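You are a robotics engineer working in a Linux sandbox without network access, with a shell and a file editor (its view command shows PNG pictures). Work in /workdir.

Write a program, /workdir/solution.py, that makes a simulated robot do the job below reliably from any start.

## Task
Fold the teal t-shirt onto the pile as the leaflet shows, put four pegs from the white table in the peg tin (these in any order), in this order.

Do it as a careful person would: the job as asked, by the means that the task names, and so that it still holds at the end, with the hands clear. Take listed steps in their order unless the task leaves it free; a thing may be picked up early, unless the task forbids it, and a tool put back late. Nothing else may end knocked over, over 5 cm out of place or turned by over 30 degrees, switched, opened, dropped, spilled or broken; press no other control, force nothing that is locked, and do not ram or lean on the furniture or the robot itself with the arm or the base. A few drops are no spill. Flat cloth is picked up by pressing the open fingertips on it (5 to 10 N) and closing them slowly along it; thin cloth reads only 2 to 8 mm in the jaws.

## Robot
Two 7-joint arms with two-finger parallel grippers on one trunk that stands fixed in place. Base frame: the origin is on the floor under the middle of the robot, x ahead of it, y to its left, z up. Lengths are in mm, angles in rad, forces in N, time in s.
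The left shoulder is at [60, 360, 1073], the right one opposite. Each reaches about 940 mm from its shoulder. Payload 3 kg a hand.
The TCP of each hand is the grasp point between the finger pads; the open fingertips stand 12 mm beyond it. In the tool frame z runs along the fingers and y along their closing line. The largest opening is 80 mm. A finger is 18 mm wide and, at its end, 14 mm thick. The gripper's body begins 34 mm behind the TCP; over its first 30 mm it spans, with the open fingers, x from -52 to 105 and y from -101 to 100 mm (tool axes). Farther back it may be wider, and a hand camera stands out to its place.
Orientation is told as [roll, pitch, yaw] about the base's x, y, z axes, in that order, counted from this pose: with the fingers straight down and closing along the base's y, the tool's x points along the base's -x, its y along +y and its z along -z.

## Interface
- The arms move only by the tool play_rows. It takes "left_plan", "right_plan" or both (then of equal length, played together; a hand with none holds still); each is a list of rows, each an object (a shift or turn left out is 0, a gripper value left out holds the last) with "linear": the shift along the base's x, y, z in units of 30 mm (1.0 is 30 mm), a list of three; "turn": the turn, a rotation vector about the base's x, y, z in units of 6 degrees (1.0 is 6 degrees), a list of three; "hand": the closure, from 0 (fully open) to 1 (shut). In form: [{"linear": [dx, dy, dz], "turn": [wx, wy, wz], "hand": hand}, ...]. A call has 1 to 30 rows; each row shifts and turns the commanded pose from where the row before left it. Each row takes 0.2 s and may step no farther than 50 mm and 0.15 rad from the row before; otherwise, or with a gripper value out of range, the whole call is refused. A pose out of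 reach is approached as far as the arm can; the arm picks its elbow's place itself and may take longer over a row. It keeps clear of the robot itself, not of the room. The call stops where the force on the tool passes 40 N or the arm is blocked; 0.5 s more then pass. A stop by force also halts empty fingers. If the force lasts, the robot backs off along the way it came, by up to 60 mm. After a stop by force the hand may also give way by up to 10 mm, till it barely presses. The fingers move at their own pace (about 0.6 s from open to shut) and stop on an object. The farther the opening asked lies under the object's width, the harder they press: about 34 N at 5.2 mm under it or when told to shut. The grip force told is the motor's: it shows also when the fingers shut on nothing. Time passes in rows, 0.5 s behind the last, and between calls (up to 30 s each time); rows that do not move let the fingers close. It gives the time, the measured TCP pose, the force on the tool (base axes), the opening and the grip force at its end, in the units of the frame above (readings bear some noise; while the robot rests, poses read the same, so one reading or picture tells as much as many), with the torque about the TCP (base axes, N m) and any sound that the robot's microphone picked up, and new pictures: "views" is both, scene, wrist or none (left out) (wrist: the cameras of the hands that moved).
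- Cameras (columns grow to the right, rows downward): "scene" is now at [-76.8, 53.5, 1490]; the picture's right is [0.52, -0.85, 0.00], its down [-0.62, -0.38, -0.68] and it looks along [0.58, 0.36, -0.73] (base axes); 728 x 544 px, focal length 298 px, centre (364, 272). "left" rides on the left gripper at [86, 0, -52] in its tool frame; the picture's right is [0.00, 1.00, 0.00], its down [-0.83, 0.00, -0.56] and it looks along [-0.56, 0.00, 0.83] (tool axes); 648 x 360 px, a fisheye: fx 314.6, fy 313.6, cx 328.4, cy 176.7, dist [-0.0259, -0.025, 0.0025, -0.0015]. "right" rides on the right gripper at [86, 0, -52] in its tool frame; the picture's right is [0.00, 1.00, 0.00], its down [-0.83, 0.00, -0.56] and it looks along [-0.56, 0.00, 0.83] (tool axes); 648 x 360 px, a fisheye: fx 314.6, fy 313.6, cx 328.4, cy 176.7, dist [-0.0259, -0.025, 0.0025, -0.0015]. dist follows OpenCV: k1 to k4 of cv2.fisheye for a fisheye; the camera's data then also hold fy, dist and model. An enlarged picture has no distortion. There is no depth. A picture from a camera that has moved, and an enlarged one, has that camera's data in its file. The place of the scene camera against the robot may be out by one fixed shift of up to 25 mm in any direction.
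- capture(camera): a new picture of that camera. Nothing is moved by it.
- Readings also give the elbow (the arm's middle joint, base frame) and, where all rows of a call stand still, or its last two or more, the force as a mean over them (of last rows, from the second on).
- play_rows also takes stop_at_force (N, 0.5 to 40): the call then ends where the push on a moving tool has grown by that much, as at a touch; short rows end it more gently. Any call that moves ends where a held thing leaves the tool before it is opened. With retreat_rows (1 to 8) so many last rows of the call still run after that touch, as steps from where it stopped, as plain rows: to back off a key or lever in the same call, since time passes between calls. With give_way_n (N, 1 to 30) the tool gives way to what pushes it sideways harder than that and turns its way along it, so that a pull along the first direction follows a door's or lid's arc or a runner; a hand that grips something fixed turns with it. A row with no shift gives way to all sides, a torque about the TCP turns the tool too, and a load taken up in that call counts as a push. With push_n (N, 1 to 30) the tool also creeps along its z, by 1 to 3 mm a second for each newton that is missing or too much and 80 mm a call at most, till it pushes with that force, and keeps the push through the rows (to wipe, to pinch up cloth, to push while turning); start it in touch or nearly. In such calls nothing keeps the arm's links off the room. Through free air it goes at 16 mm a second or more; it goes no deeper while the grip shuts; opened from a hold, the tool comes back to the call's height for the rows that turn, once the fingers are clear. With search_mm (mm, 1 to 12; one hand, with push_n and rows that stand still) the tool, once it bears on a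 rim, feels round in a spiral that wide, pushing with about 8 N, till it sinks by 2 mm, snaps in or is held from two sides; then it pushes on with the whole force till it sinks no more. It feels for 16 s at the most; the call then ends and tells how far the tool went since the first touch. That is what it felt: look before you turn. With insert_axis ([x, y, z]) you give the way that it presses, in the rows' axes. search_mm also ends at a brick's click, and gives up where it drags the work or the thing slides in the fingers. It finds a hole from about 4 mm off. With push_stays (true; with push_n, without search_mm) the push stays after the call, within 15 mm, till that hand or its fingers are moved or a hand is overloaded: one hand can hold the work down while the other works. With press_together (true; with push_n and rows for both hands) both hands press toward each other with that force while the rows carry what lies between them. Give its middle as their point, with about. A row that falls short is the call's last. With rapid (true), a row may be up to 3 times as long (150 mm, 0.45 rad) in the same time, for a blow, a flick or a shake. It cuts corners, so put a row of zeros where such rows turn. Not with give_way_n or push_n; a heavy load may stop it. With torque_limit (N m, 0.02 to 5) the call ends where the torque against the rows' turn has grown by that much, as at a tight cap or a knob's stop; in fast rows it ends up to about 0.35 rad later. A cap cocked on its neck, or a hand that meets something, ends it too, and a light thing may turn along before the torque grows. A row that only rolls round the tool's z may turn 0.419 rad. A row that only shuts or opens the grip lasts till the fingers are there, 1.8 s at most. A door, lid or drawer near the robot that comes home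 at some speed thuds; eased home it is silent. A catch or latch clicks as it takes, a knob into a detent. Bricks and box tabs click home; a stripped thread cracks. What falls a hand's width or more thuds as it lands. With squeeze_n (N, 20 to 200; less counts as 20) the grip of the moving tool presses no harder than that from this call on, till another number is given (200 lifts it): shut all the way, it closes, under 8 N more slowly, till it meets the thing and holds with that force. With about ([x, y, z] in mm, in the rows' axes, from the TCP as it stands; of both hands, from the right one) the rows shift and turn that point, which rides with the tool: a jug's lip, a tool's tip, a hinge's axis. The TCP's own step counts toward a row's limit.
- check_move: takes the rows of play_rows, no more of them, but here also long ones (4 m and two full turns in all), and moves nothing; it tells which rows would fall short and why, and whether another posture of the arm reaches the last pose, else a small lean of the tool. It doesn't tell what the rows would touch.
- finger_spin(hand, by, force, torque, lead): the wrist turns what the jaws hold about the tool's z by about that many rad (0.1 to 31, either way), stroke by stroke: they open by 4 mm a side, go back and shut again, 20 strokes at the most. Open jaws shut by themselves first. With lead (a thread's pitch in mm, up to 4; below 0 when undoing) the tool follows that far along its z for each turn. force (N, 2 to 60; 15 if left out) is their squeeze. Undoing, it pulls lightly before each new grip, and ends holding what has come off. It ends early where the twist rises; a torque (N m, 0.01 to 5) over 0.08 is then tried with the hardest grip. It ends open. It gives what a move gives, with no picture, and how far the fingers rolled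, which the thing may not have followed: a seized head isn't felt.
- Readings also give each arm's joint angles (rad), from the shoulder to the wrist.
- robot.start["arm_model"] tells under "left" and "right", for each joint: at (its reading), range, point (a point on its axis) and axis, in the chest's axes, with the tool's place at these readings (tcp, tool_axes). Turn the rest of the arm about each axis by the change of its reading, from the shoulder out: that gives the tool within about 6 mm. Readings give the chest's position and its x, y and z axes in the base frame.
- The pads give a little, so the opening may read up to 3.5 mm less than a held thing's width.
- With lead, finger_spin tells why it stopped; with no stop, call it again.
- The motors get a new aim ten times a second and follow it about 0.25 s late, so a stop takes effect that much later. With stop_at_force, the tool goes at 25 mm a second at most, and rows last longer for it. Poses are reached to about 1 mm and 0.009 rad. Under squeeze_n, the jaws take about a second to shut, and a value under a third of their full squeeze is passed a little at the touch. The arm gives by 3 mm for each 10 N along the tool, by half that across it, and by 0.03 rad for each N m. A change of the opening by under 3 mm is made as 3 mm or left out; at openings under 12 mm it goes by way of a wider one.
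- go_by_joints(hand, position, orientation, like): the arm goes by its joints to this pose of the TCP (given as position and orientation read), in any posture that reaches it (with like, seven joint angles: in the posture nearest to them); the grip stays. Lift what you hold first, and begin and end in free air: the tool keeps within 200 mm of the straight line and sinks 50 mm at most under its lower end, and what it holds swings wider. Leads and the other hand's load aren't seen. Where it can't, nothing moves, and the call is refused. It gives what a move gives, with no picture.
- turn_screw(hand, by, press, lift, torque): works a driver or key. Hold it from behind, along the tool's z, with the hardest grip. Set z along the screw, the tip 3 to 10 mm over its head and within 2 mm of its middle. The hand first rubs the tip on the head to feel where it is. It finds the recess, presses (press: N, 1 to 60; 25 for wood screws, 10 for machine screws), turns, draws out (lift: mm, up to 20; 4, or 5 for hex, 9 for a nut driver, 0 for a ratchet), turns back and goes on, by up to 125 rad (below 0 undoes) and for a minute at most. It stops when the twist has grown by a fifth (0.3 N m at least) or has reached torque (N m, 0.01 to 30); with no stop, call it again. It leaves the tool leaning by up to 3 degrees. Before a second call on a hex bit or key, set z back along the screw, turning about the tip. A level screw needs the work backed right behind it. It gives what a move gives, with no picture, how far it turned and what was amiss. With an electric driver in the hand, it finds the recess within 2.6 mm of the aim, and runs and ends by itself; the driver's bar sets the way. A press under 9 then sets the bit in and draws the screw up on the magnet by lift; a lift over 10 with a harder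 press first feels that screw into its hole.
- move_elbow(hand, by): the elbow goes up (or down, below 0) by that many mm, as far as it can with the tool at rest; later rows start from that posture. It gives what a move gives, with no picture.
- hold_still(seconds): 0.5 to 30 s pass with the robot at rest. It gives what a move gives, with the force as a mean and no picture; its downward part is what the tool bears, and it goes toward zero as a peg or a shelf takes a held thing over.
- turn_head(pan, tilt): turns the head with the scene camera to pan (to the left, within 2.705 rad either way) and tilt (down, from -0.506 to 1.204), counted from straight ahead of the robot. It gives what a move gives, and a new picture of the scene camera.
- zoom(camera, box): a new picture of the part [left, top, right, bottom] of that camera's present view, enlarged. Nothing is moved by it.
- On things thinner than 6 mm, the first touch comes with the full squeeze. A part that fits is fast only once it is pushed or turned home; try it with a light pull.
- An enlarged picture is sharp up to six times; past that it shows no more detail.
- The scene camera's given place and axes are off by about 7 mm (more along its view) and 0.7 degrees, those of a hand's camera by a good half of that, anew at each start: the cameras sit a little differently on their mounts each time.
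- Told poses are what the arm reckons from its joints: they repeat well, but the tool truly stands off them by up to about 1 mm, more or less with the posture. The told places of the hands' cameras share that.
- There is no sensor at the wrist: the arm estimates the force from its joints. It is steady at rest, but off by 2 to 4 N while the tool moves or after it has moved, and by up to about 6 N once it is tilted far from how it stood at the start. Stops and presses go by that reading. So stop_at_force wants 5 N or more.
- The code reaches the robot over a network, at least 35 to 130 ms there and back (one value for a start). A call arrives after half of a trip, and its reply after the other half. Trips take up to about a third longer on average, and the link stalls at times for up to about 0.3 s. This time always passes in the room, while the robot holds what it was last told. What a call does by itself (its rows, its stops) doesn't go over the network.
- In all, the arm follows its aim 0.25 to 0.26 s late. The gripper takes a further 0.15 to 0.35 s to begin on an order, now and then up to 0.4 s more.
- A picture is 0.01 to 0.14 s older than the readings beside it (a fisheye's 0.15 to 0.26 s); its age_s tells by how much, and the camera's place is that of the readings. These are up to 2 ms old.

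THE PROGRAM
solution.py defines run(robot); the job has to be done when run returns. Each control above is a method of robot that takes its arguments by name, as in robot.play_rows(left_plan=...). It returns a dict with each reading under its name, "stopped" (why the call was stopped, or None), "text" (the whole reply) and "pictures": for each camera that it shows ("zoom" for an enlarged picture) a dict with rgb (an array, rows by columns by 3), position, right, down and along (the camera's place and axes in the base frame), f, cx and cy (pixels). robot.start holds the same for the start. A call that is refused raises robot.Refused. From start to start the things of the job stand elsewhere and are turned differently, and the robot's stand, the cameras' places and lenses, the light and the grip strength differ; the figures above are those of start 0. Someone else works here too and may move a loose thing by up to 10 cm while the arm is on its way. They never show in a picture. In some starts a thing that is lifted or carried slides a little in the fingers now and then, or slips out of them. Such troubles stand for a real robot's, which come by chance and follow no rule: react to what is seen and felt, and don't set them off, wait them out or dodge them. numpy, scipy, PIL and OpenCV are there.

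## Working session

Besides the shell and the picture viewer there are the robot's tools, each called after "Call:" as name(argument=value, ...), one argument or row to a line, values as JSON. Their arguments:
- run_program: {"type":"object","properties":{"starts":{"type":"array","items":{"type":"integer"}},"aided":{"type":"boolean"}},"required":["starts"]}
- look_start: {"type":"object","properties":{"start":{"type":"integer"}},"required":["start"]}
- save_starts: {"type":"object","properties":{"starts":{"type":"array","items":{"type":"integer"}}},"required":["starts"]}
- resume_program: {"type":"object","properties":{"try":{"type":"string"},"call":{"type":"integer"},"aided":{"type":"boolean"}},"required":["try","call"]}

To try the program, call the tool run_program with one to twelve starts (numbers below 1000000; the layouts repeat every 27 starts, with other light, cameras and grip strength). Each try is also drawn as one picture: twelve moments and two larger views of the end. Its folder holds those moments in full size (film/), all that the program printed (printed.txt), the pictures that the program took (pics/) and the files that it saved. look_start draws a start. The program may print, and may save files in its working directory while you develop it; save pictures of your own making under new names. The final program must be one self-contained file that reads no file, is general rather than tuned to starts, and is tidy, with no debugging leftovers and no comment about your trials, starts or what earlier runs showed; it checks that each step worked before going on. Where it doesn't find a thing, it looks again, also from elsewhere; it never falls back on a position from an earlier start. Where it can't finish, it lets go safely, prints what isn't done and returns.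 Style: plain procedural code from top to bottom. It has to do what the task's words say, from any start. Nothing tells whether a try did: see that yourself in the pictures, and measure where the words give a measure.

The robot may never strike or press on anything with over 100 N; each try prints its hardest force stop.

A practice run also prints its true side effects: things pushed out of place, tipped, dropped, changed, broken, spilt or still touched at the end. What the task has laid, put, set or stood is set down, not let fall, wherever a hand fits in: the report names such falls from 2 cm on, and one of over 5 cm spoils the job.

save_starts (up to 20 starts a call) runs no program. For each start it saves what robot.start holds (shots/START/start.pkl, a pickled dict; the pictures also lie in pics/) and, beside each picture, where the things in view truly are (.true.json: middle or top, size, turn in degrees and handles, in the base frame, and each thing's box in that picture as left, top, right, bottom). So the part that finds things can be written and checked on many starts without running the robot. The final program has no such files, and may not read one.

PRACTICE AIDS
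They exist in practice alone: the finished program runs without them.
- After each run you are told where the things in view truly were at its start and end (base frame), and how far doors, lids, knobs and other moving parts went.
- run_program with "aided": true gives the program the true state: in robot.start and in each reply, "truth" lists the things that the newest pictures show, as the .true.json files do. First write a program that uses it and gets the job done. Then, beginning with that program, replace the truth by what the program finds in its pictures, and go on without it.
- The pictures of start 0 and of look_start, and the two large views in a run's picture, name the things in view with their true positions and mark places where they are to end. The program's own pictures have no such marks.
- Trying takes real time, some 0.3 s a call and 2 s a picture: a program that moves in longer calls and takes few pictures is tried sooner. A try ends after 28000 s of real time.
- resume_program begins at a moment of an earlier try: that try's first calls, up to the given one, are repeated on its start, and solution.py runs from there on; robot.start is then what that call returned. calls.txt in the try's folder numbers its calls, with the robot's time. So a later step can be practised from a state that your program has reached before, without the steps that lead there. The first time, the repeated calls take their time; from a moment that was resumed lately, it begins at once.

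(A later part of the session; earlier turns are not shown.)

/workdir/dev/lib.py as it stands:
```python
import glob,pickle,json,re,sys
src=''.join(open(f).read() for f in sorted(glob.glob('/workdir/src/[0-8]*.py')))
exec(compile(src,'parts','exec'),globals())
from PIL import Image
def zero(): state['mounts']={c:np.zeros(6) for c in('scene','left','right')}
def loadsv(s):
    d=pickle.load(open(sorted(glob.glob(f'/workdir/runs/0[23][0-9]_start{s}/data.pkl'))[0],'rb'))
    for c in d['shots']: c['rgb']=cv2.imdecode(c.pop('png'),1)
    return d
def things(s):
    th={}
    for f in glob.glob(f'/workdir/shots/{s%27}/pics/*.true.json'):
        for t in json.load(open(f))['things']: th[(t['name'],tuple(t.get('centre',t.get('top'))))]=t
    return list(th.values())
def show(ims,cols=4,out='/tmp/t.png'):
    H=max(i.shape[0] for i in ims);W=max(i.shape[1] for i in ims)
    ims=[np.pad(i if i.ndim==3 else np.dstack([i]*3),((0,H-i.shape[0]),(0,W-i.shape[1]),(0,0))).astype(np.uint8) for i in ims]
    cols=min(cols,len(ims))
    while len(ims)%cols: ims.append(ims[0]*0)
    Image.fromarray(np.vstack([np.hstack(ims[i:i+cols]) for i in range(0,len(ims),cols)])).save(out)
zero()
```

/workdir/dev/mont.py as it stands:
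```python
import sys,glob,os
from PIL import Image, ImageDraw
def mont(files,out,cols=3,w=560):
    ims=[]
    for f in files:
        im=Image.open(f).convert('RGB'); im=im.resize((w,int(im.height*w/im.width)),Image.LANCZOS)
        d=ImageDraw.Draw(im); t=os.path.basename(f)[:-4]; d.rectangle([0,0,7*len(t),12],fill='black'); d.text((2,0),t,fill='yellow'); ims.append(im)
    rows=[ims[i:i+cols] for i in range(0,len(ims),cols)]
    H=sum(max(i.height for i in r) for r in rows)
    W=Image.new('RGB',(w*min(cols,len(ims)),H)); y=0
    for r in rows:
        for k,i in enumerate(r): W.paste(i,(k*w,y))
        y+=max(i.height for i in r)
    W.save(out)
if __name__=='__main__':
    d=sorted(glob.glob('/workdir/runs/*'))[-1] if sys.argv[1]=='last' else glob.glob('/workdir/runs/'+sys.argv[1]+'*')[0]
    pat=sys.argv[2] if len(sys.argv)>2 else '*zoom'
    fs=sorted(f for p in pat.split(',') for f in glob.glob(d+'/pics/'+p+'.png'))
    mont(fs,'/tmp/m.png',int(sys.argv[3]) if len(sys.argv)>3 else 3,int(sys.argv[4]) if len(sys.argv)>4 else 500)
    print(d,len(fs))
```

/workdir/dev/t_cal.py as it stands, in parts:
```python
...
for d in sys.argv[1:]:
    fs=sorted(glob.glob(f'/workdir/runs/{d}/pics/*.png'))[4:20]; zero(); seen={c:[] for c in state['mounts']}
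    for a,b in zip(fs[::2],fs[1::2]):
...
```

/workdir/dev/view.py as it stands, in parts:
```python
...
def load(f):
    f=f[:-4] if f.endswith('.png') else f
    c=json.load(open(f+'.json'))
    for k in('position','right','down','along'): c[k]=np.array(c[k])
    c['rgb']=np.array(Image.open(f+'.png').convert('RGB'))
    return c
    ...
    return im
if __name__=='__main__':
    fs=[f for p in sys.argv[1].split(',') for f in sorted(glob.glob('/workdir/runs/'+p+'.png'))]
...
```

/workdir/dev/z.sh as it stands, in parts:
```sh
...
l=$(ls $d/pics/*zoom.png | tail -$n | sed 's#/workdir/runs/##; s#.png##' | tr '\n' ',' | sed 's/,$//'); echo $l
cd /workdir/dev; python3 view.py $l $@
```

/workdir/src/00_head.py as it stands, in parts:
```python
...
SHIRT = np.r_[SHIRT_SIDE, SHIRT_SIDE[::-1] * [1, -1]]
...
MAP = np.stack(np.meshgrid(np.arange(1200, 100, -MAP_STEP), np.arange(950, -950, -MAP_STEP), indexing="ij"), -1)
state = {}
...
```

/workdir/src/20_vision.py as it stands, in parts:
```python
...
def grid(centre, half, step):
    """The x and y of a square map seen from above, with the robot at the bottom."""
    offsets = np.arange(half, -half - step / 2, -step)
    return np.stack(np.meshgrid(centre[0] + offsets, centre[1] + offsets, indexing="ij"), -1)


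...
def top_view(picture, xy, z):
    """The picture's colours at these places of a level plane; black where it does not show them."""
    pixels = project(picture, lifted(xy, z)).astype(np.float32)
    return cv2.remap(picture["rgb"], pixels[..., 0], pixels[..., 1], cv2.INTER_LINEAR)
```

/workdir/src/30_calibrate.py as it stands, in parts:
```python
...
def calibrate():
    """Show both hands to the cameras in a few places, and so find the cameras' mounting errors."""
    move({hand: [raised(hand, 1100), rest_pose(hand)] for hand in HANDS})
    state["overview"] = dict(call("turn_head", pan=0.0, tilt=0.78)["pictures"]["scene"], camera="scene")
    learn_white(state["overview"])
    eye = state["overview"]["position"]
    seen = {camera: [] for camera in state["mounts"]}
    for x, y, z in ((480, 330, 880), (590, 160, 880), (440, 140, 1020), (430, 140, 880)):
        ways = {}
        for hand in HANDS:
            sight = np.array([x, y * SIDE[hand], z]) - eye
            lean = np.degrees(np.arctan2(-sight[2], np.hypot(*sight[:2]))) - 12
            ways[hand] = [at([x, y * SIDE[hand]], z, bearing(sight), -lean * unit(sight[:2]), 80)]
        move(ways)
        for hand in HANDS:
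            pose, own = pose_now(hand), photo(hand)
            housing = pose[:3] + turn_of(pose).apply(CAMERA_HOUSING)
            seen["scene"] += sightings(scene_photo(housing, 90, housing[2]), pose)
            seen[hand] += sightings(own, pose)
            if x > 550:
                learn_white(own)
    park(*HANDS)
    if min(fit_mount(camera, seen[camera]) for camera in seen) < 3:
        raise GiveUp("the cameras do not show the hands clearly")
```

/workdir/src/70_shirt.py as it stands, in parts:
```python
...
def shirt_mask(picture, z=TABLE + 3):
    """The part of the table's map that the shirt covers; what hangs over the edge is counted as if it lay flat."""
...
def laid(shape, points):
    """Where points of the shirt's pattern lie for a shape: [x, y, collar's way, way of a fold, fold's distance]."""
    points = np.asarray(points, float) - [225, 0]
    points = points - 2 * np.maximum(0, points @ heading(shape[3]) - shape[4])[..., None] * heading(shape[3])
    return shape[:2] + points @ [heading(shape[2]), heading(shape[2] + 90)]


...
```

Call:
run_program(
  starts=[14,4,7,17,19,21,2,24],
  aided=true,
)

```text
start 14: the program ran to its end; ended at 126 s after 90 calls; force stops 0; side effects: none; picture: runs/032_start14/film.png
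truly, at the start (base frame, mm): teal t-shirt middle [686.0, 42.0, 763.0], its own corners (two of the hem, then the upper outer ends) [[656.0, 38.0, 751.0], [647.0, 19.0, 741.0], [730.0, -12.0, 741.0], [598.0, 98.0, 741.0]], the middle of its top edge [736.0, 80.0, 742.0], 23% lying open; peg middle [483.0, -610.0, 748.0], turned -93.0 degrees; peg tin inside top [880.0, 602.0, 744.0], turned -88.0 degrees; peg middle [561.0, 358.0, 748.0], turned 149.0 degrees; peg middle [585.0, -426.0, 748.0], turned -21.0 degrees; peg middle [634.0, 528.0, 748.0], turned -64.0 degrees; folded yellow t-shirt middle [776.0, -316.0, 771.0], turned -89.0 degrees; folded red t-shirt middle [775.0, -324.0, 750.0], turned -91.0 degrees; leaflet middle [932.0, 94.0, 873.0], turned -92.0 degrees
truly, at the end (base frame, mm): teal t-shirt middle [559.0, -9.0, 744.0], its own corners (two of the hem, then the upper outer ends) [[741.0, 145.0, 750.0], [781.0, -152.0, 752.0], [449.0, -186.0, 767.0], [449.0, 229.0, 750.0]], the middle of its top edge [365.0, -16.0, 727.0], 92% lying open; peg middle [483.0, -610.0, 748.0], turned -93.0 degrees; peg tin inside top [880.0, 602.0, 744.0], turned -88.0 degrees; peg middle [561.0, 358.0, 748.0], turned 149.0 degrees; peg middle [585.0, -426.0, 748.0], turned -21.0 degrees; peg middle [634.0, 528.0, 748.0], turned -64.0 degrees

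start 4: the program ran to its end; ended at 293 s after 185 calls; force stops 0; side effects: none; picture: runs/032_start4/film.png
truly, at the start (base frame, mm): teal t-shirt middle [570.0, -30.0, 763.0], its own corners (two of the hem, then the upper outer ends) [[540.0, -24.0, 751.0], [525.0, -39.0, 741.0], [594.0, -95.0, 741.0], [504.0, 52.0, 741.0]], the middle of its top edge [629.0, -10.0, 742.0], 22% lying open; peg middle [548.0, 400.0, 748.0], turned -118.0 degrees; peg tin inside top [717.0, 497.0, 744.0], turned 167.0 degrees; peg middle [441.0, -687.0, 748.0], turned -12.0 degrees; peg middle [453.0, -266.0, 748.0], turned -146.0 degrees; peg middle [504.0, 290.0, 748.0], turned 93.0 degrees; folded yellow t-shirt middle [620.0, -441.0, 771.0], turned -90.0 degrees; folded red t-shirt middle [619.0, -451.0, 750.0], turned -93.0 degrees; peg tin middle [717.0, 497.0, 762.0], turned 167.0 degrees
truly, at the end (base frame, mm): teal t-shirt middle [584.0, 15.0, 745.0], its own corners (two of the hem, then the upper outer ends) [[795.0, 136.0, 769.0], [797.0, -113.0, 754.0], [478.0, -191.0, 751.0], [510.0, 181.0, 757.0]], the middle of its top edge [387.0, 20.0, 742.0], 92% lying open; peg tin inside top [717.0, 497.0, 744.0], turned 167.0 degrees; peg middle [458.0, 362.0, 748.0], turned 0.0 degrees; peg middle [548.0, 400.0, 748.0], turned -118.0 degrees; peg middle [441.0, -687.0, 748.0], turned -12.0 degrees; folded yellow t-shirt middle [620.0, -441.0, 771.0], turned -90.0 degrees; folded red t-shirt middle [619.0, -451.0, 750.0], turned -93.0 degrees

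start 7: the program ran to its end; ended at 176 s after 118 calls; force stops 0; side effects: none; picture: runs/032_start7/film.png
truly, at the start (base frame, mm): teal t-shirt middle [654.0, 48.0, 763.0], its own corners (two of the hem, then the upper outer ends) [[625.0, 46.0, 751.0], [614.0, 27.0, 741.0], [695.0, -8.0, 741.0], [570.0, 109.0, 741.0]], the middle of its top edge [706.0, 84.0, 742.0], 22% lying open; peg middle [539.0, 265.0, 748.0], turned 53.0 degrees; peg tin inside top [826.0, 376.0, 744.0], turned 29.0 degrees; peg middle [510.0, -486.0, 748.0], turned -9.0 degrees; peg middle [642.0, 470.0, 748.0], turned -162.0 degrees; peg middle [450.0, -228.0, 748.0], turned 154.0 degrees; folded yellow t-shirt middle [665.0, -319.0, 771.0], turned -76.0 degrees; folded red t-shirt middle [667.0, -321.0, 750.0], turned -78.0 degrees; leaflet middle [963.0, -13.0, 873.0], turned -82.0 degrees
truly, at the end (base frame, mm): teal t-shirt middle [560.0, 10.0, 743.0], its own corners (two of the hem, then the upper outer ends) [[747.0, 166.0, 756.0], [748.0, -147.0, 756.0], [455.0, -149.0, 760.0], [450.0, 250.0, 746.0]], the middle of its top edge [367.0, 10.0, 730.0], 92% lying open; peg middle [497.0, 451.0, 748.0], turned 13.0 degrees; peg tin inside top [826.0, 376.0, 744.0], turned 29.0 degrees; peg middle [514.0, 372.0, 748.0], turned -178.0 degrees; peg middle [642.0, 470.0, 748.0], turned -162.0 degrees; peg middle [510.0, -486.0, 748.0], turned -9.0 degrees

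start 17: the program ran to its end; ended at 341 s after 211 calls; force stops 0; side effects: none; picture: runs/032_start17/film.png
truly, at the start (base frame, mm): teal t-shirt middle [715.0, -99.0, 763.0], its own corners (two of the hem, then the upper outer ends) [[687.0, -89.0, 751.0], [669.0, -101.0, 741.0], [728.0, -168.0, 741.0], [663.0, -9.0, 741.0]], the middle of its top edge [777.0, -89.0, 742.0], 22% lying open; peg middle [619.0, -360.0, 748.0], turned -179.0 degrees; peg tin inside top [786.0, 402.0, 744.0], turned -89.0 degrees; peg middle [691.0, -286.0, 748.0], turned -102.0 degrees; peg middle [502.0, -26.0, 748.0], turned -93.0 degrees; peg middle [785.0, 173.0, 748.0], turned 162.0 degrees; peg tin middle [786.0, 402.0, 762.0], turned -89.0 degrees
truly, at the end (base frame, mm): teal t-shirt middle [641.0, -67.0, 757.0], its own corners (two of the hem, then the upper outer ends) [[713.0, 95.0, 747.0], [634.0, -153.0, 797.0], [475.0, -84.0, 741.0], [764.0, -150.0, 757.0]], the middle of its top edge [618.0, -141.0, 742.0], 38% lying open; peg middle [502.0, 449.0, 748.0], turned -170.0 degrees; peg tin inside top [786.0, 402.0, 744.0], turned -89.0 degrees; peg middle [523.0, 372.0, 748.0], turned 2.0 degrees; peg middle [620.0, 445.0, 748.0], turned -170.0 degrees; peg middle [619.0, -360.0, 748.0], turned -179.0 degrees; folded yellow t-shirt middle [637.0, -520.0, 771.0], turned -77.0 degrees; folded red t-shirt middle [639.0, -522.0, 750.0], turned -79.0 degrees

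start 19: the program ran to its end; ended at 160 s after 104 calls; force stops 0; side effects: none; picture: runs/032_start19/film.png
truly, at the start (base frame, mm): teal t-shirt middle [617.0, 45.0, 763.0], its own corners (two of the hem, then the upper outer ends) [[590.0, 32.0, 751.0], [588.0, 10.0, 741.0], [676.0, 9.0, 741.0], [515.0, 69.0, 741.0]], the middle of its top edge [652.0, 97.0, 742.0], 23% lying open; peg middle [507.0, -423.0, 748.0], turned -50.0 degrees; peg tin inside top [864.0, 603.0, 744.0], turned -126.0 degrees; peg middle [575.0, -510.0, 748.0], turned -128.0 degrees; peg middle [642.0, 319.0, 748.0], turned -103.0 degrees; peg middle [526.0, 577.0, 748.0], turned -66.0 degrees; folded yellow t-shirt middle [750.0, -284.0, 771.0], turned -120.0 degrees; folded red t-shirt middle [743.0, -286.0, 750.0], turned -123.0 degrees
truly, at the end (base frame, mm): teal t-shirt middle [548.0, 70.0, 743.0], its own corners (two of the hem, then the upper outer ends) [[726.0, 231.0, 750.0], [732.0, -92.0, 753.0], [421.0, -126.0, 763.0], [437.0, 312.0, 744.0]], the middle of its top edge [368.0, 69.0, 719.0], 92% lying open; peg middle [502.0, 452.0, 748.0], turned 13.0 degrees; peg tin inside top [864.0, 603.0, 744.0], turned -126.0 degrees; peg middle [575.0, -510.0, 748.0], turned -128.0 degrees; peg middle [526.0, 577.0, 748.0], turned -66.0 degrees; peg middle [507.0, -423.0, 748.0], turned -50.0 degrees

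start 21: the program ran to its end; ended at 219 s after 141 calls; force stops 0; side effects: none; picture: runs/032_start21/film.png
truly, at the start (base frame, mm): teal t-shirt middle [635.0, 18.0, 763.0], its own corners (two of the hem, then the upper outer ends) [[605.0, 17.0, 751.0], [594.0, -1.0, 741.0], [674.0, -39.0, 741.0], [552.0, 82.0, 741.0]], the middle of its top edge [688.0, 52.0, 742.0], 22% lying open; peg middle [453.0, -555.0, 748.0], turned 120.0 degrees; peg middle [680.0, -194.0, 748.0], turned 178.0 degrees; peg middle [558.0, 483.0, 748.0], turned 38.0 degrees; peg middle [680.0, 155.0, 748.0], turned 24.0 degrees; folded yellow t-shirt middle [597.0, -376.0, 771.0], turned -97.0 degrees; folded red t-shirt middle [595.0, -390.0, 750.0], turned -100.0 degrees
truly, at the end (base frame, mm): teal t-shirt middle [519.0, 30.0, 743.0], its own corners (two of the hem, then the upper outer ends) [[703.0, 167.0, 765.0], [726.0, -111.0, 755.0], [384.0, -196.0, 747.0], [421.0, 180.0, 761.0]], the middle of its top edge [352.0, 50.0, 695.0], 84% lying open; peg middle [460.0, 439.0, 748.0], turned 12.0 degrees; peg tin inside top [912.0, 493.0, 744.0], turned -103.0 degrees; peg middle [545.0, 382.0, 748.0], turned -177.0 degrees; peg middle [558.0, 483.0, 748.0], turned 38.0 degrees; peg middle [453.0, -555.0, 748.0], turned 120.0 degrees; folded yellow t-shirt middle [597.0, -376.0, 771.0], turned -97.0 degrees

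start 2: the program ran to its end; ended at 212 s after 143 calls; force stops 0; side effects: none; picture: runs/032_start2/film.png
truly, at the start (base frame, mm): teal t-shirt middle [666.0, -84.0, 763.0], its own corners (two of the hem, then the upper outer ends) [[637.0, -75.0, 751.0], [620.0, -88.0, 741.0], [681.0, -152.0, 741.0], [612.0, 5.0, 741.0]], the middle of its top edge [727.0, -72.0, 742.0], 23% lying open; peg middle [529.0, -646.0, 748.0], turned 30.0 degrees; peg tin inside top [806.0, 178.0, 744.0], turned -22.0 degrees; peg middle [752.0, -691.0, 748.0], turned 36.0 degrees; peg middle [540.0, 223.0, 748.0], turned -169.0 degrees; peg middle [609.0, 521.0, 748.0], turned -126.0 degrees; peg tin middle [806.0, 178.0, 762.0], turned -22.0 degrees; folded yellow t-shirt middle [782.0, -418.0, 771.0], turned -122.0 degrees; folded red t-shirt middle [775.0, -420.0, 750.0], turned -125.0 degrees
truly, at the end (base frame, mm): teal t-shirt middle [625.0, -82.0, 751.0], its own corners (two of the hem, then the upper outer ends) [[479.0, 72.0, 758.0], [708.0, 116.0, 765.0], [603.0, -109.0, 742.0], [485.0, -204.0, 750.0]], the middle of its top edge [733.0, -238.0, 744.0], 54% lying open; peg middle [496.0, 450.0, 748.0], turned -169.0 degrees; peg tin inside top [806.0, 178.0, 744.0], turned -22.0 degrees; peg middle [752.0, -691.0, 748.0], turned 36.0 degrees; peg middle [529.0, -646.0, 748.0], turned 30.0 degrees; peg middle [609.0, 521.0, 748.0], turned -126.0 degrees

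start 24: the program ran to its end; ended at 152 s after 103 calls; force stops 0; side effects: none; picture: runs/032_start24/film.png
truly, at the start (base frame, mm): teal t-shirt middle [652.0, -8.0, 763.0], its own corners (two of the hem, then the upper outer ends) [[622.0, -11.0, 751.0], [612.0, -30.0, 741.0], [695.0, -62.0, 741.0], [564.0, 49.0, 741.0]], the middle of its top edge [702.0, 30.0, 742.0], 22% lying open; peg middle [465.0, 381.0, 748.0], turned -45.0 degrees; peg tin inside top [733.0, 256.0, 744.0], turned -54.0 degrees; peg middle [638.0, -488.0, 748.0], turned 150.0 degrees; peg middle [472.0, -464.0, 748.0], turned -60.0 degrees; peg middle [481.0, 134.0, 748.0], turned -179.0 degrees; folded yellow t-shirt middle [653.0, -265.0, 771.0], turned -81.0 degrees; folded red t-shirt middle [655.0, -267.0, 750.0], turned -83.0 degrees; peg tin middle [733.0, 256.0, 762.0], turned -54.0 degrees
truly, at the end (base frame, mm): teal t-shirt middle [469.0, 37.0, 732.0], its own corners (two of the hem, then the upper outer ends) [[598.0, 203.0, 753.0], [587.0, -82.0, 768.0], [363.0, -122.0, 734.0], [372.0, 261.0, 705.0]], the middle of its top edge [372.0, 27.0, 632.0], 65% lying open; peg middle [508.0, 467.0, 748.0], turned -167.0 degrees; peg tin inside top [733.0, 256.0, 744.0], turned -54.0 degrees; peg middle [638.0, -488.0, 748.0], turned 150.0 degrees; peg middle [472.0, -464.0, 748.0], turned -60.0 degrees; peg middle [465.0, 381.0, 748.0], turned -45.0 degrees
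```

```bash
cd /workdir/dev; cat > notes.py <<'E'
from lib import *
from view import load
import os
def pic_before(d,n,kind='zoom'):
    fs=[f for f in sorted(glob.glob(d+'/pics/*.png')) if int(os.path.basename(f).split('_')[0])<=n and f.endswith(kind+'.png')]
    return fs
def calls_pics(d,kind):
    return sorted(glob.glob(d+'/pics/*_'+kind+'.png'),key=lambda f:int(os.path.basename(f).split('_')[0]))
def tile(nt,half,s):
    im=nt['view']; xy=nt['xy']; k=xy[2]
    for name,pts,col in nt.get('marks',[]):
        for q in np.reshape(pts,(-1,2)): cv2.circle(im,tuple(((xy[:2]-q)/k)[::-1].astype(int).tolist()),1 if len(pts)>10 else 3,col,-1)
    return cv2.resize(im,(s,s),interpolation=cv2.INTER_AREA)
if __name__=='__main__':
    rows=[]; S=int(sys.argv[2]) if len(sys.argv)>2 else 300
    sel=eval('slice(%s)'%sys.argv[3]) if len(sys.argv)>3 else slice(None)
    for p in sys.argv[1].split(','):
      for d in sorted(glob.glob('/workdir/runs/'+p)):
        row=[]
        for f in sorted(glob.glob(d+'/note*.jpg'))[sel]:
            im=cv2.resize(cv2.imread(f)[...,::-1],(S,S),interpolation=cv2.INTER_AREA).copy(); cv2.putText(im,d.split('start')[-1]+':'+f[-6:-4],(2,S-6),0,0.5,(255,255,0),1); row.append(im)
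        rows.append(row)
    n=int(sys.argv[4]) if len(sys.argv)>4 else 0
    if n: show([i for r in rows for i in r],n)
    else:
        n=max(map(len,rows)); show([i for r in rows for i in r+[np.zeros((S,S,3))]*(n-len(r))],n)
E
cat > /tmp/a.py <<'E'
import sys; sys.path.insert(0,'/workdir/dev')
from notes import *
for d in glob.glob('/workdir/runs/032_*'):
    st=pickle.load(open(d+'/state.pkl','rb')); state['mounts']=st['mounts']
    zs=calls_pics(d,'zoom'); calls=[l.split() for l in open(d+'/calls.txt')]
    zc=[int(c[0]) for c in calls if len(c)>3 and c[3]=='zoom']
    for f in sorted(glob.glob(d+'/note*.pkl')):
        nt=pickle.load(open(f,'rb')); p=dict(load(zs[zc.index(nt['n'])]),camera='scene'); xy=grid([nt['edge'][0]+220,nt['hem'][1]],330,1.1); im=top_view(p,xy,743.).copy()
        for q in laid(nt['a'][0],SHIRT): cv2.circle(im,tuple(((xy[0,0]-q)/1.1)[::-1].astype(int).tolist()),1,(255,0,0),-1)
        cv2.putText(im,'%.2f %s'%(nt['a'][1],nt['a'][2:] and [int(x) for x in nt['a'][2:]]),(2,30),0,1,(255,255,0),2)
        cv2.imwrite(f[:-4]+'.jpg',im[...,::-1])
E
python3 /tmp/a.py; python3 notes.py '032_*' 250 1,None 8; for s in 14 4 7 17 19 21 2 24; do tail -1 ../runs/032_start$s/log.txt; done
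```

```text
[125s 596r] DUMP state.pkl 90
[293s 1173r] DUMP state.pkl 185
[176s 622r] DUMP state.pkl 118
[340s 1139r] DUMP state.pkl 211
[159s 747r] DUMP state.pkl 104
[218s 754r] DUMP state.pkl 141
[212s 850r] DUMP state.pkl 143
[152s 672r] DUMP state.pkl 103
```

View /tmp/t.png

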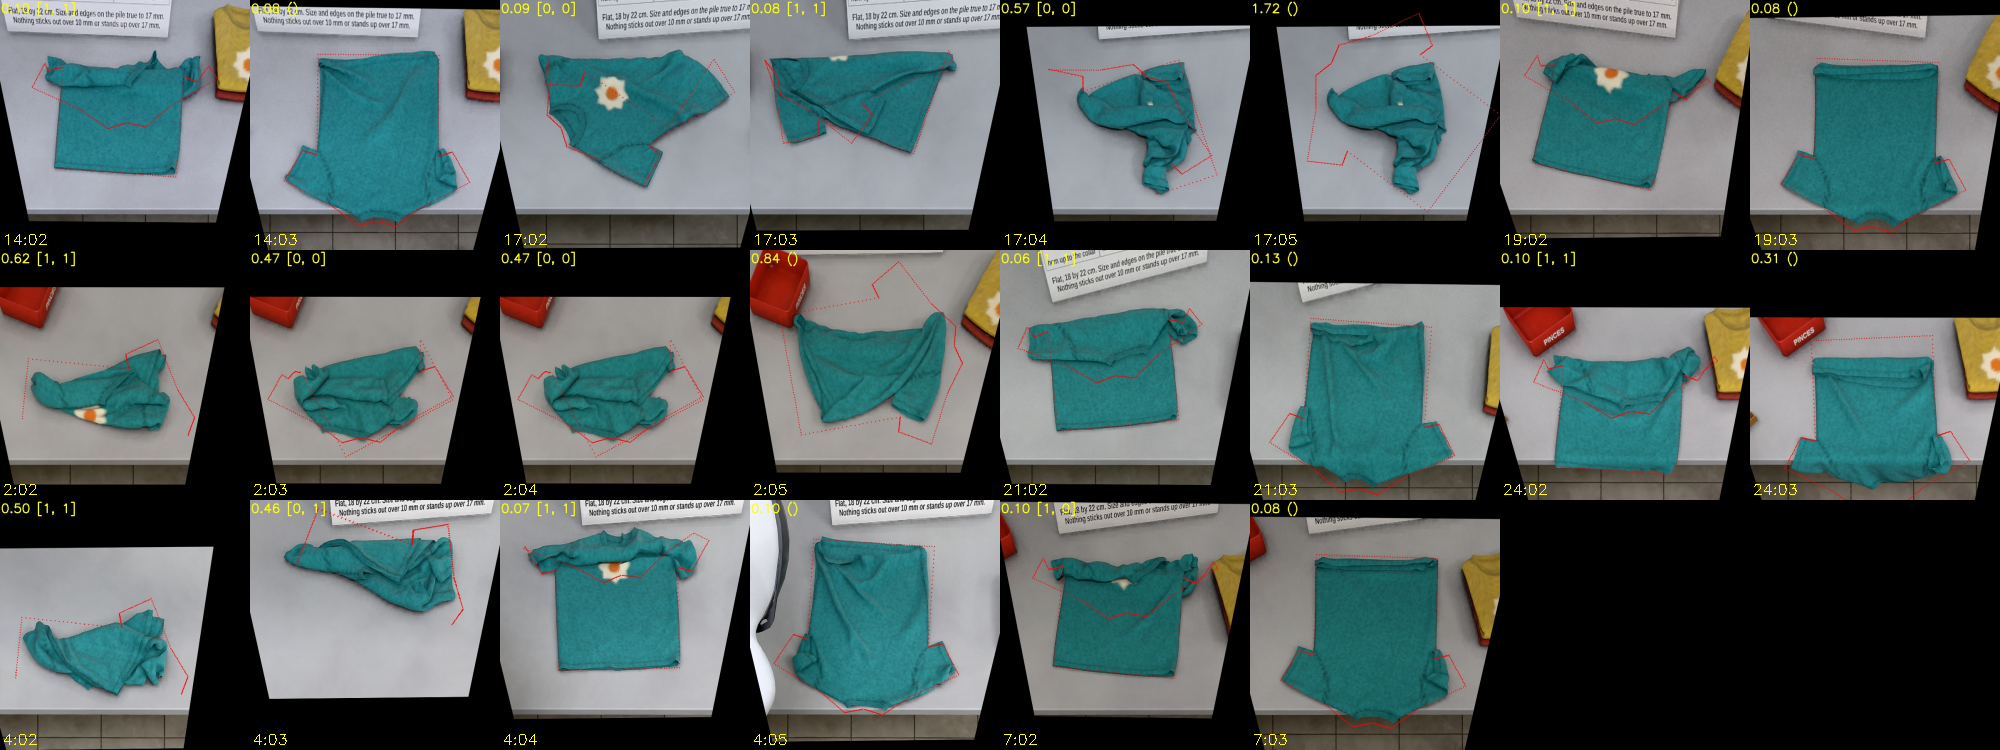

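```bash
cd /workdir/runs; f(){ sed -e 's/F\[\([^,]*\), \([^,]*\), \([^]]*\)\]/F\1,\2,\3/g; s/ g[0-9.]*//g; s/, /,/g; s/^\[\([0-9]*\)s [0-9]*r\]/\1/' $1 | cut -c1-${2:-170}; }; echo 'f(){ sed -e '"'"'s/F\[\([^,]*\), \([^,]*\), \([^]]*\)\]/F\1,\2,\3/g; s/ g[0-9.]*//g; s/, /,/g; s/^\[\([0-9]*\)s [0-9]*r\]/\1/'"'"' /workdir/runs/$1/log.txt | cut -c1-${2:-170}; }' > /workdir/dev/f.sh; f 032_start2/log.txt | sed -n '/NOTE/,$p' | grep -v '390,\|389,\|391,' | head -64
```

```text
38 NOTE [646.1,-186.3,128.5,89.7,1.6] 1.1 False True {'own_corners': [[637.0,-75.0,751.0],[620.0,-88.0,741.0],[681.0,-152.0,741.0],[612.0,5.0,741.0]],'neck': [727.0,-72.0
44 #48 l [593,-17,880,-20,0,0] F0.2,-0.3,1.4 o27.4 
46 #50 l [590,-22,764,-20,0,0] F-0.8,-1.4,1.1 o27.4 
48 #51 l [590,-22,756,-20,0,0] F-1.0,0.2,8.3 o27.4 
49 #52 l [591,-22,756,-20,0,0] F0.8,0.6,7.8 o3.5 
50 #53 l [589,-20,763,-20,0,0] F0.0,-0.4,-0.1 o3.5 
53 #54 l [561,-44,1299,-90,0,0] F0.2,-0.7,0.8 o3.5 
56 #55 l [533,260,1301,-90,0,0] F1.3,-1.0,0.3 o3.5 
63 #59 l [533,50,960,-90,6,-9] F0.4,-0.7,0.5 o3.5 
64 #60 l [532,200,815,-90,0,0] F1.3,-1.5,0.9 o3.5 
69 #63 r [652,-179,879,107,0,0] F-0.2,0.3,0.2 o28.1 
71 #65 l [563,80,819,-90,0,0] F1.6,0.3,0.4 o3.5 
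72 #66 l [563,80,820,-90,0,0] F1.6,0.3,0.5 o32.4 
73 #67 l [563,80,880,-90,0,0] F0.7,0.0,-1.2 o32.4 
82 NOTE [463.5,-22.6,264.1,270.0,0.0] 0.6 True True {'own_corners': [[587.0,-78.0,754.0],[628.0,-147.0,742.0],[512.0,-149.0,741.0],[563.0,167.0,741.0]],'neck': [547.0,-49
87 #72 l [566,166,880,-75,0,0] F1.0,0.8,1.3 o28.3 
89 #74 l [572,166,764,-75,0,0] F0.7,0.8,1.2 o28.3 
90 #75 l [572,166,755,-75,0,0] F0.0,0.7,7.1 o28.3 
96 #76 l [573,166,755,-75,0,0] F-0.4,1.1,7.9 o3.9 
97 #77 l [573,168,765,-75,0,0] F0.3,1.0,1.1 o3.9 
101 #78 l [552,49,1300,-90,0,0] F0.3,-0.8,-1.1 o3.9 
103 #79 l [534,259,1300,-90,0,0] F0.1,-1.0,-1.3 o3.9 
110 #83 l [532,51,961,-90,7,-9] F-0.4,0.6,0.3 o3.7 
112 #84 l [532,201,816,-90,0,0] F0.1,-1.0,0.8 o3.7 
116 #87 r [660,-197,880,108,0,0] F-2.5,-1.2,0.7 o28.1 
118 #89 l [563,80,820,-90,0,0] F0.0,-0.6,0.3 o3.7 
119 #90 l [563,80,820,-90,0,0] F0.0,-0.7,0.4 o31.7 
120 #91 l [564,80,879,-90,0,0] F0.4,-0.2,-0.2 o31.7 
123 #92 l [388,601,1101,0,0,0] F1.2,0.5,0.2 o31.7 
127 NOTE [659.7,-28.9,28.1,346.3,-4.1] 0.5 False False {'own_corners': [[575.0,-85.0,758.0],[639.0,-198.0,742.0],[506.0,-156.0,741.0],[572.0,100.0,785.0]],'neck': [446.0,
132 #96 l [583,132,879,-130,0,0] F-0.1,1.0,1.0 o27.6 
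136 NOTE [659.6,-28.9,28.1,346.3,-4.1] 0.5 False False {'own_corners': [[575.0,-85.0,758.0],[639.0,-198.0,742.0],[506.0,-156.0,741.0],[572.0,100.0,785.0]],'neck': [446.0,
143 #101 l [668,-171,882,-41,3,-3] F0.2,0.0,-0.3 o27.6 
144 #103 l [652,-189,764,-41,6,-5] F0.6,-0.6,0.1 o27.6 
145 #104 l [654,-190,755,-41,6,-6] F-2.4,0.8,5.6 o27.6 
147 #105 l [655,-190,755,-41,6,-6] F-1.0,0.1,5.9 o2.3 
149 #106 l [651,-190,763,-41,6,-5] F-0.6,0.8,-0.1 o2.3 
152 #107 l [592,-130,1300,-90,13,-11] F-0.8,-0.5,-0.8 o2.3 
155 #108 l [533,261,1300,-90,0,0] F-0.3,-2.3,0.0 o2.3 
162 #112 l [534,25,984,-90,7,-11] F0.2,-0.4,-0.6 o2.3 
164 #113 l [533,199,816,-90,0,0] F0.1,-1.0,1.1 o2.3 
168 #116 r [506,-205,880,86,0,0] F0.0,-0.7,0.6 o28.1 
169 #118 r [509,-188,765,86,1,0] F-1.1,0.8,1.4 o28.1 
170 #119 r [508,-188,755,86,0,0] F-0.7,-2.4,9.6 o28.1 
176 #120 r [509,-188,755,86,0,0] F-0.7,-0.2,9.9 o0.0 
176 #121 r [507,-189,763,86,0,0] F-0.2,-0.1,0.7 o0.0 
178 #122 r [507,-189,763,86,0,0] F-1.1,0.0,0.8 o32.0 
179 #123 r [506,-190,879,86,0,0] F-1.2,0.4,0.1 o32.0 
181 #124 r [508,-187,881,86,0,0] F-0.7,-1.1,-0.2 o28.1 
182 #126 r [508,-180,762,86,0,0] F-0.1,-1.0,0.3 o28.1 
183 #127 r [510,-180,756,86,0,1] F-1.6,-0.7,9.5 o27.8 
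185 #128 r [510,-180,756,86,0,0] F0.8,-1.1,9.3 o1.8 
186 #129 r [506,-180,762,87,0,0] F-1.2,-1.1,1.5 o1.8 
188 #130 l [503,115,1100,-90,-1,0] F0.3,-0.9,-0.8 o2.3 r [504,-256,1099,90,0,0] F0.1,-0.3,-1.0 o1.8 
189 #131 l [504,124,1100,-90,0,0] F-0.4,-1.1,0.4 o2.3 r [502,-264,1101,90,0,0] F0.2,-1.0,0.4 o1.8 
190 #132 l [502,135,1101,-90,0,0] F1.4,-1.7,0.3 o2.3 r [503,-276,1100,90,0,0] F0.0,0.0,-0.4 o1.8 
191 #133 l [503,145,1100,-90,0,0] F0.4,-1.2,-0.6 o2.3 r [503,-285,1101,90,0,0] F0.1,0.1,-0.3 o1.8 
192 #134 l [503,155,1100,-90,0,0] F0.8,-2.9,0.0 o2.3 r [503,-295,1100,90,0,0] F0.1,2.3,1.0 o1.8 
193 #135 l [503,165,1100,-90,0,0] F2.3,-4.9,-0.6 o2.3 r [503,-304,1099,90,0,0] F-0.4,3.9,-0.3 o1.8 
200 #136 l [670,126,834,-90,0,0] F0.7,0.1,0.8 o2.3 r [669,-266,836,90,0,0] F0.1,0.5,0.7 o1.8 
202 #137 l [738,93,780,-90,0,0] F-0.8,-1.2,0.3 o2.3 r [737,-234,781,90,0,0] F-0.7,-0.9,0.7 o1.8 
203 #138 l [738,93,780,-90,0,0] F-0.6,-1.1,0.2 o32.2 r [737,-234,781,90,0,0] F-0.5,-0.9,0.7 o31.7 
204 #139 l [737,94,880,-90,0,0] F0.0,-0.2,-0.8 o32.2 r [737,-235,880,90,0,0] F-0.1,-1.2,0.3 o31.7 
212 spread False
```

```bash
cd /workdir/dev; python3 - <<'E'
from lib import *
ims=[cv2.imread(f'/workdir/runs/032_start{s}/note{k:02d}.jpg')[60:600,20:580,::-1] for s,k in((19,3),(7,3),(14,3))]
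show(ims,3)
E
```

```text
(no output)
```

View /tmp/t.png

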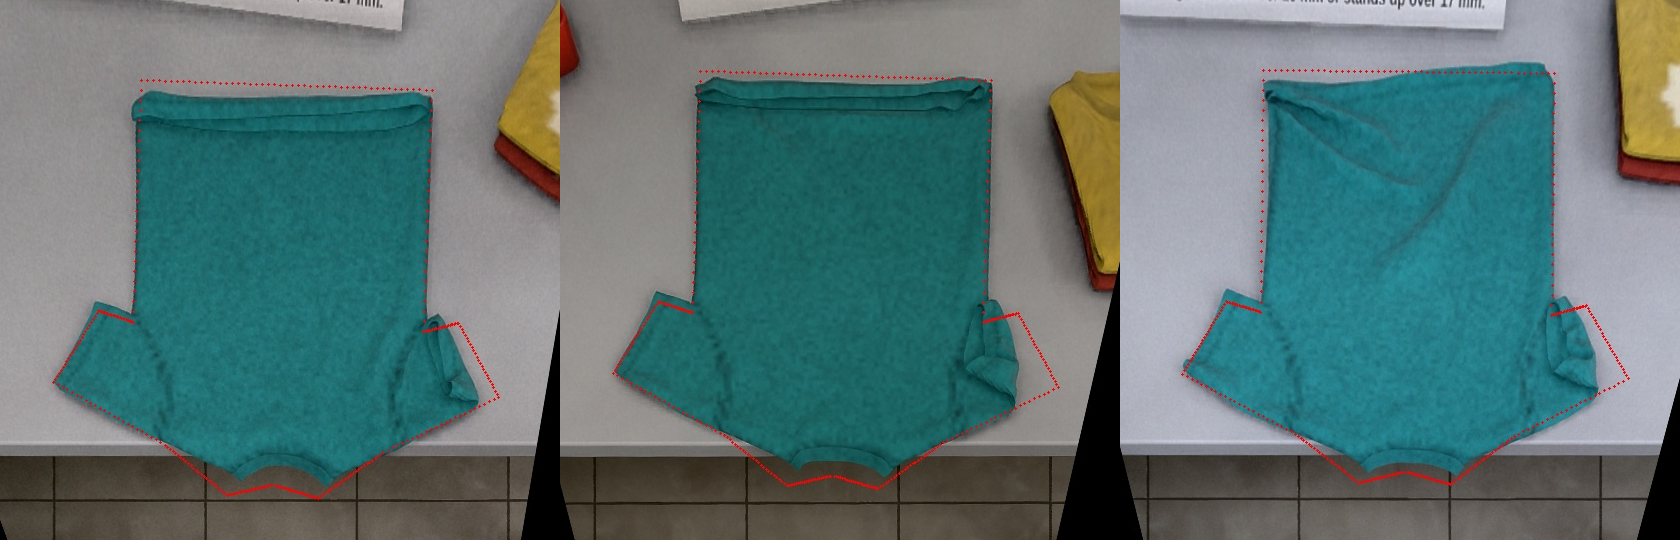

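```bash
cd /workdir/runs; . ../dev/f.sh; f 032_start17/log.txt 140 | awk '/NOTE/{n++} n==3' | grep -v '\[390,\|\[389,\|\[391,' | head -40; f 032_start4/log.txt 140 | awk '/NOTE/{n++} n==1' | grep -v '\[390,\|\[389,\|\[391,' | tail -9; for s in 14 19 7 21 24; do f 032_start$s/log.txt 140 | awk '/NOTE/{n++} n==2' | grep ',1200,\|,1199,\|,1201,' | tail -2; done
```

```text
sed: can't read /workdir/runs/032_start17/log.txt/log.txt: Not a directory
sed: can't read /workdir/runs/032_start4/log.txt/log.txt: Not a directory
sed: can't read /workdir/runs/032_start14/log.txt/log.txt: Not a directory
sed: can't read /workdir/runs/032_start19/log.txt/log.txt: Not a directory
sed: can't read /workdir/runs/032_start7/log.txt/log.txt: Not a directory
sed: can't read /workdir/runs/032_start21/log.txt/log.txt: Not a directory
sed: can't read /workdir/runs/032_start24/log.txt/log.txt: Not a directory
```

```bash
cd /workdir/runs; . ../dev/f.sh; f 032_start17 140 | awk '/NOTE/{n++} n==3' | grep -v '\[390,\|\[389,\|\[391,' | head -40; f 032_start4 140 | awk '/NOTE/{n++} n==1' | grep -v '\[390,\|\[389,\|\[391,' | tail -9; for s in 14 19 7 21 24; do f 032_start$s 140 | awk '/NOTE/{n++} n==2' | grep ',1200,\|,1199,\|,1201,' | tail -2; done
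```

```text
241 NOTE [798.9,59.0,71.3,291.6,35.9] 0.1 True True {'own_corners': [[794.0,-207.0,742.0],[578.0,-97.0,742.0],[609.0,226.0,741.0],[621.0,27.
247 #159 l [576,-101,879,-23,0,0] F0.2,0.4,-0.2 o27.8 
249 #161 l [589,-84,764,-23,0,0] F2.2,1.0,-0.3 o27.8 
250 #162 l [590,-84,755,-23,0,0] F0.5,1.5,5.6 o27.8 
251 #163 l [590,-83,755,-23,0,0] F1.4,0.3,5.0 o0.0 
252 #164 l [588,-82,764,-23,0,0] F2.4,-0.8,-1.1 o0.0 
253 #165 l [589,-82,764,-23,0,0] F2.6,-1.0,-0.7 o32.0 
254 #166 l [589,-82,880,-23,0,0] F1.8,-0.1,-1.6 o32.0 
256 #167 l [589,-83,880,-23,0,0] F1.3,-0.6,-1.0 o28.0 
257 #169 l [596,-81,763,-23,0,0] F2.6,-0.5,0.0 o28.0 
258 #170 l [597,-82,755,-23,0,0] F0.9,2.1,7.1 o28.0 
260 #171 l [598,-83,755,-24,0,0] F1.5,-0.3,7.9 o3.0 
261 #172 l [595,-80,762,-23,0,0] F1.4,-0.5,0.4 o3.0 
262 #173 l [626,-74,786,-35,0,0] F2.1,1.3,0.6 o3.0 
267 #174 r [818,-208,880,145,0,0] F-1.5,-0.3,-0.5 o28.5 
269 #176 r [801,-209,764,145,0,0] F-0.3,-1.6,1.0 o28.5 
270 #177 r [802,-208,756,145,0,0] F-2.4,-2.0,7.9 o28.0 
276 #178 r [802,-208,756,145,0,0] F0.1,-0.8,6.7 o2.5 
276 #179 r [799,-209,763,145,0,0] F-0.9,-0.5,-0.8 o2.5 
282 #180 l [551,105,1201,-90,0,0] F0.7,-1.2,0.4 o3.0 r [552,-104,1200,90,0,0] F-1.6,-1.1,-1.9 o2.2 
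283 #181 l [551,115,1200,-90,0,0] F0.5,-2.8,-0.3 o3.0 r [551,-115,1201,90,0,0] F-0.6,-1.0,-1.4 o2.2 
284 #182 l [551,125,1200,-90,0,0] F0.8,-1.2,0.9 o3.0 r [552,-125,1200,90,0,0] F-2.0,0.5,0.9 o2.2 
285 #183 l [551,134,1200,-90,0,0] F0.7,-1.2,-0.2 o3.0 r [550,-135,1200,90,0,0] F-0.9,-1.5,0.3 o2.2 
286 #184 l [552,146,1199,-90,0,0] F1.0,-0.9,-0.3 o3.0 r [551,-144,1200,90,0,0] F-1.7,-0.6,-0.1 o2.2 
286 #185 l [551,149,1200,-90,0,0] F1.2,-0.6,-0.2 o3.0 r [552,-149,1200,90,0,0] F-1.4,-0.9,0.7 o2.2 
294 #187 l [483,150,776,-1,0,0] F1.5,0.0,0.3 o3.0 r [780,150,775,180,37,26] F-1.4,-0.1,-0.2 o2.2 
295 #188 l [482,150,776,0,0,0] F1.2,-0.8,0.2 o32.0 r [780,150,775,180,37,26] F-1.0,-0.1,1.4 o32.2 
296 #189 l [482,150,880,0,0,0] F1.4,0.4,-0.1 o32.0 r [779,150,880,180,37,26] F-1.9,0.0,0.2 o32.2 
305 #191 r [482,164,880,0,0,0] F-0.9,0.0,-0.1 o28.2 
307 #193 r [474,146,765,0,0,0] F-0.9,-0.8,-0.1 o28.2 
308 #194 r [473,146,755,0,0,0] F-1.4,-1.3,7.9 o28.0 
310 #195 r [473,146,756,0,0,0] F-1.0,-0.4,8.2 o3.5 
311 #196 r [472,144,763,-1,0,0] F-1.0,-0.2,-0.1 o3.2 
313 #197 r [561,12,786,35,0,0] F-1.4,-0.3,0.2 o3.2 
317 #198 l [779,164,880,-145,0,0] F2.8,0.5,1.7 o28.0 
324 #201 r [611,-150,820,35,0,0] F-0.6,0.1,0.0 o3.2 
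325 #202 r [611,-150,820,35,0,0] F-0.7,0.0,0.1 o32.2 
326 #203 r [611,-151,880,35,0,0] F-2.2,-1.0,-0.6 o32.2 
82 #67 l [492,44,762,-20,0,0] F1.9,0.0,-1.3 o3.6 
86 #68 l [491,22,1300,-90,1,0] F2.0,1.3,-2.4 o3.6 
88 #69 l [492,330,1300,-90,0,0] F3.1,0.1,-1.9 o3.6 
95 #73 l [491,120,961,-90,3,-4] F1.6,0.7,-0.4 o3.6 
97 #74 l [490,270,816,-90,0,0] F0.5,2.2,-1.9 o3.6 
101 #77 r [616,-102,880,109,0,0] F0.1,-1.6,-1.5 o28.4 
103 #79 l [561,148,820,-90,0,0] F0.6,0.3,-1.2 o3.6 
104 #80 l [561,148,820,-90,0,0] F0.6,0.3,-0.9 o31.6 
105 #81 l [561,148,880,-90,0,0] F2.7,2.4,-1.2 o31.6 
110 #81 l [503,143,1201,-90,0,0] F-2.1,0.8,-1.1 o2.1 r [503,-145,1201,90,0,0] F0.4,0.8,0.7 o3.0 
111 #82 l [503,149,1200,-90,0,0] F0.1,-0.5,-0.5 o2.1 r [503,-149,1199,90,0,0] F-1.2,0.5,1.0 o3.0 
144 #95 l [504,214,1201,-90,0,0] F0.4,-0.7,-2.8 o3.4 r [503,-75,1200,90,0,0] F-0.4,-0.3,-0.2 o2.7 
144 #96 l [503,219,1200,-90,0,0] F0.4,1.1,-2.3 o3.4 r [503,-79,1200,90,0,0] F0.4,0.6,-0.8 o2.7 
160 #109 l [504,156,1201,-90,0,0] F2.1,-0.3,-0.9 o2.2 r [503,-136,1200,90,0,0] F-0.2,0.7,1.6 o2.6 
160 #110 l [502,158,1199,-90,0,0] F1.2,-1.6,-1.2 o2.2 r [503,-140,1200,90,0,0] F-0.7,1.1,1.6 o2.6 
202 #132 l [504,146,1200,-90,0,0] F-0.1,-0.5,0.0 o3.0 r [503,-145,1200,90,0,0] F0.0,1.3,-0.8 o1.9 
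203 #133 l [504,148,1200,-90,0,0] F0.9,-1.5,-2.3 o3.0 r [503,-149,1201,90,0,0] F-0.8,1.8,-1.3 o1.9 
138 #94 l [504,188,1200,-90,0,0] F1.0,2.6,-0.7 o2.2 r [503,-108,1201,90,0,0] F1.3,0.0,-2.2 o2.2 
138 #95 l [503,189,1201,-90,0,0] F1.4,1.1,-0.4 o2.2 r [503,-108,1200,90,0,0] F1.1,-0.2,-1.5 o2.2 
```

```bash
cd /workdir/dev; python3 - <<'E'
from notes import *
from mont import mont
def pics(d,ns):
    calls=[l.split() for l in open(d+'/calls.txt')]; out=[]
    for n in ns:
        k=calls[n-1][3]; 
        fs=[f for f in sorted(glob.glob(d+'/pics/*.png'),key=lambda f:int(os.path.basename(f).split('_')[0]))][3:]
        idx=[int(c[0]) for c in calls if c[3] in('zoom','capture','turn_head')]
        out.append(fs[idx.index(n)])
    return out
d='/workdir/runs/032_start2'
mont(pics(d,[62,64,86,88,97,115,117,125]),'/tmp/m.png',4,420)
E
```

```text
(no output)
```

View /tmp/m.png

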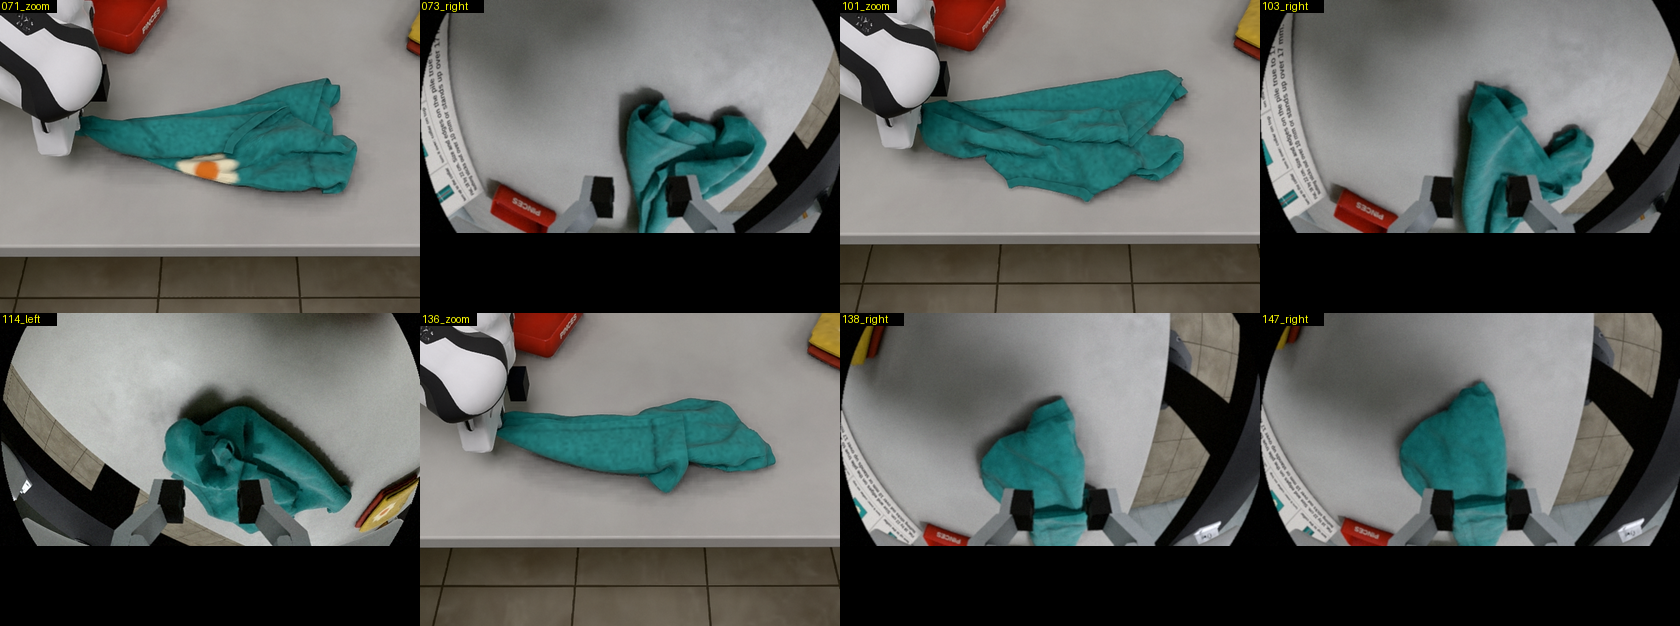

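```bash
cd /workdir/dev; cat >> notes.py <<'E'
def pic(d,n):
    calls=[l.split() for l in open(d+'/calls.txt')]
    fs=sorted(glob.glob(d+'/pics/*.png'),key=lambda f:int(os.path.basename(f).split('_')[0]))[3:]
    f=fs[[int(c[0]) for c in calls if len(c)>3 and c[3] in('zoom','capture','turn_head')].index(n)]; k=f[:-4].split('_')[-1]
    return dict(load(f),camera='scene' if k=='zoom' else k,file=f)
def restore(d,name='state.pkl'): state.update(pickle.load(open(d+'/'+name,'rb')))
E
python3 - <<'E'
from notes import *
ims=[]
for s,n in((2,64),(2,88),(2,97),(17,199)):
    d=f'/workdir/runs/032_start{s}'; restore(d); p=pic(d,n); m=shirt_mask(p); im=top_view(p,MAP,743.).copy(); im[m&~ndimage.binary_erosion(m,iterations=3)]=(255,255,0); im[state['peg_gap']<32,0]=255; ims.append(im)
show(ims,2)
E
```

```text
(no output)
```

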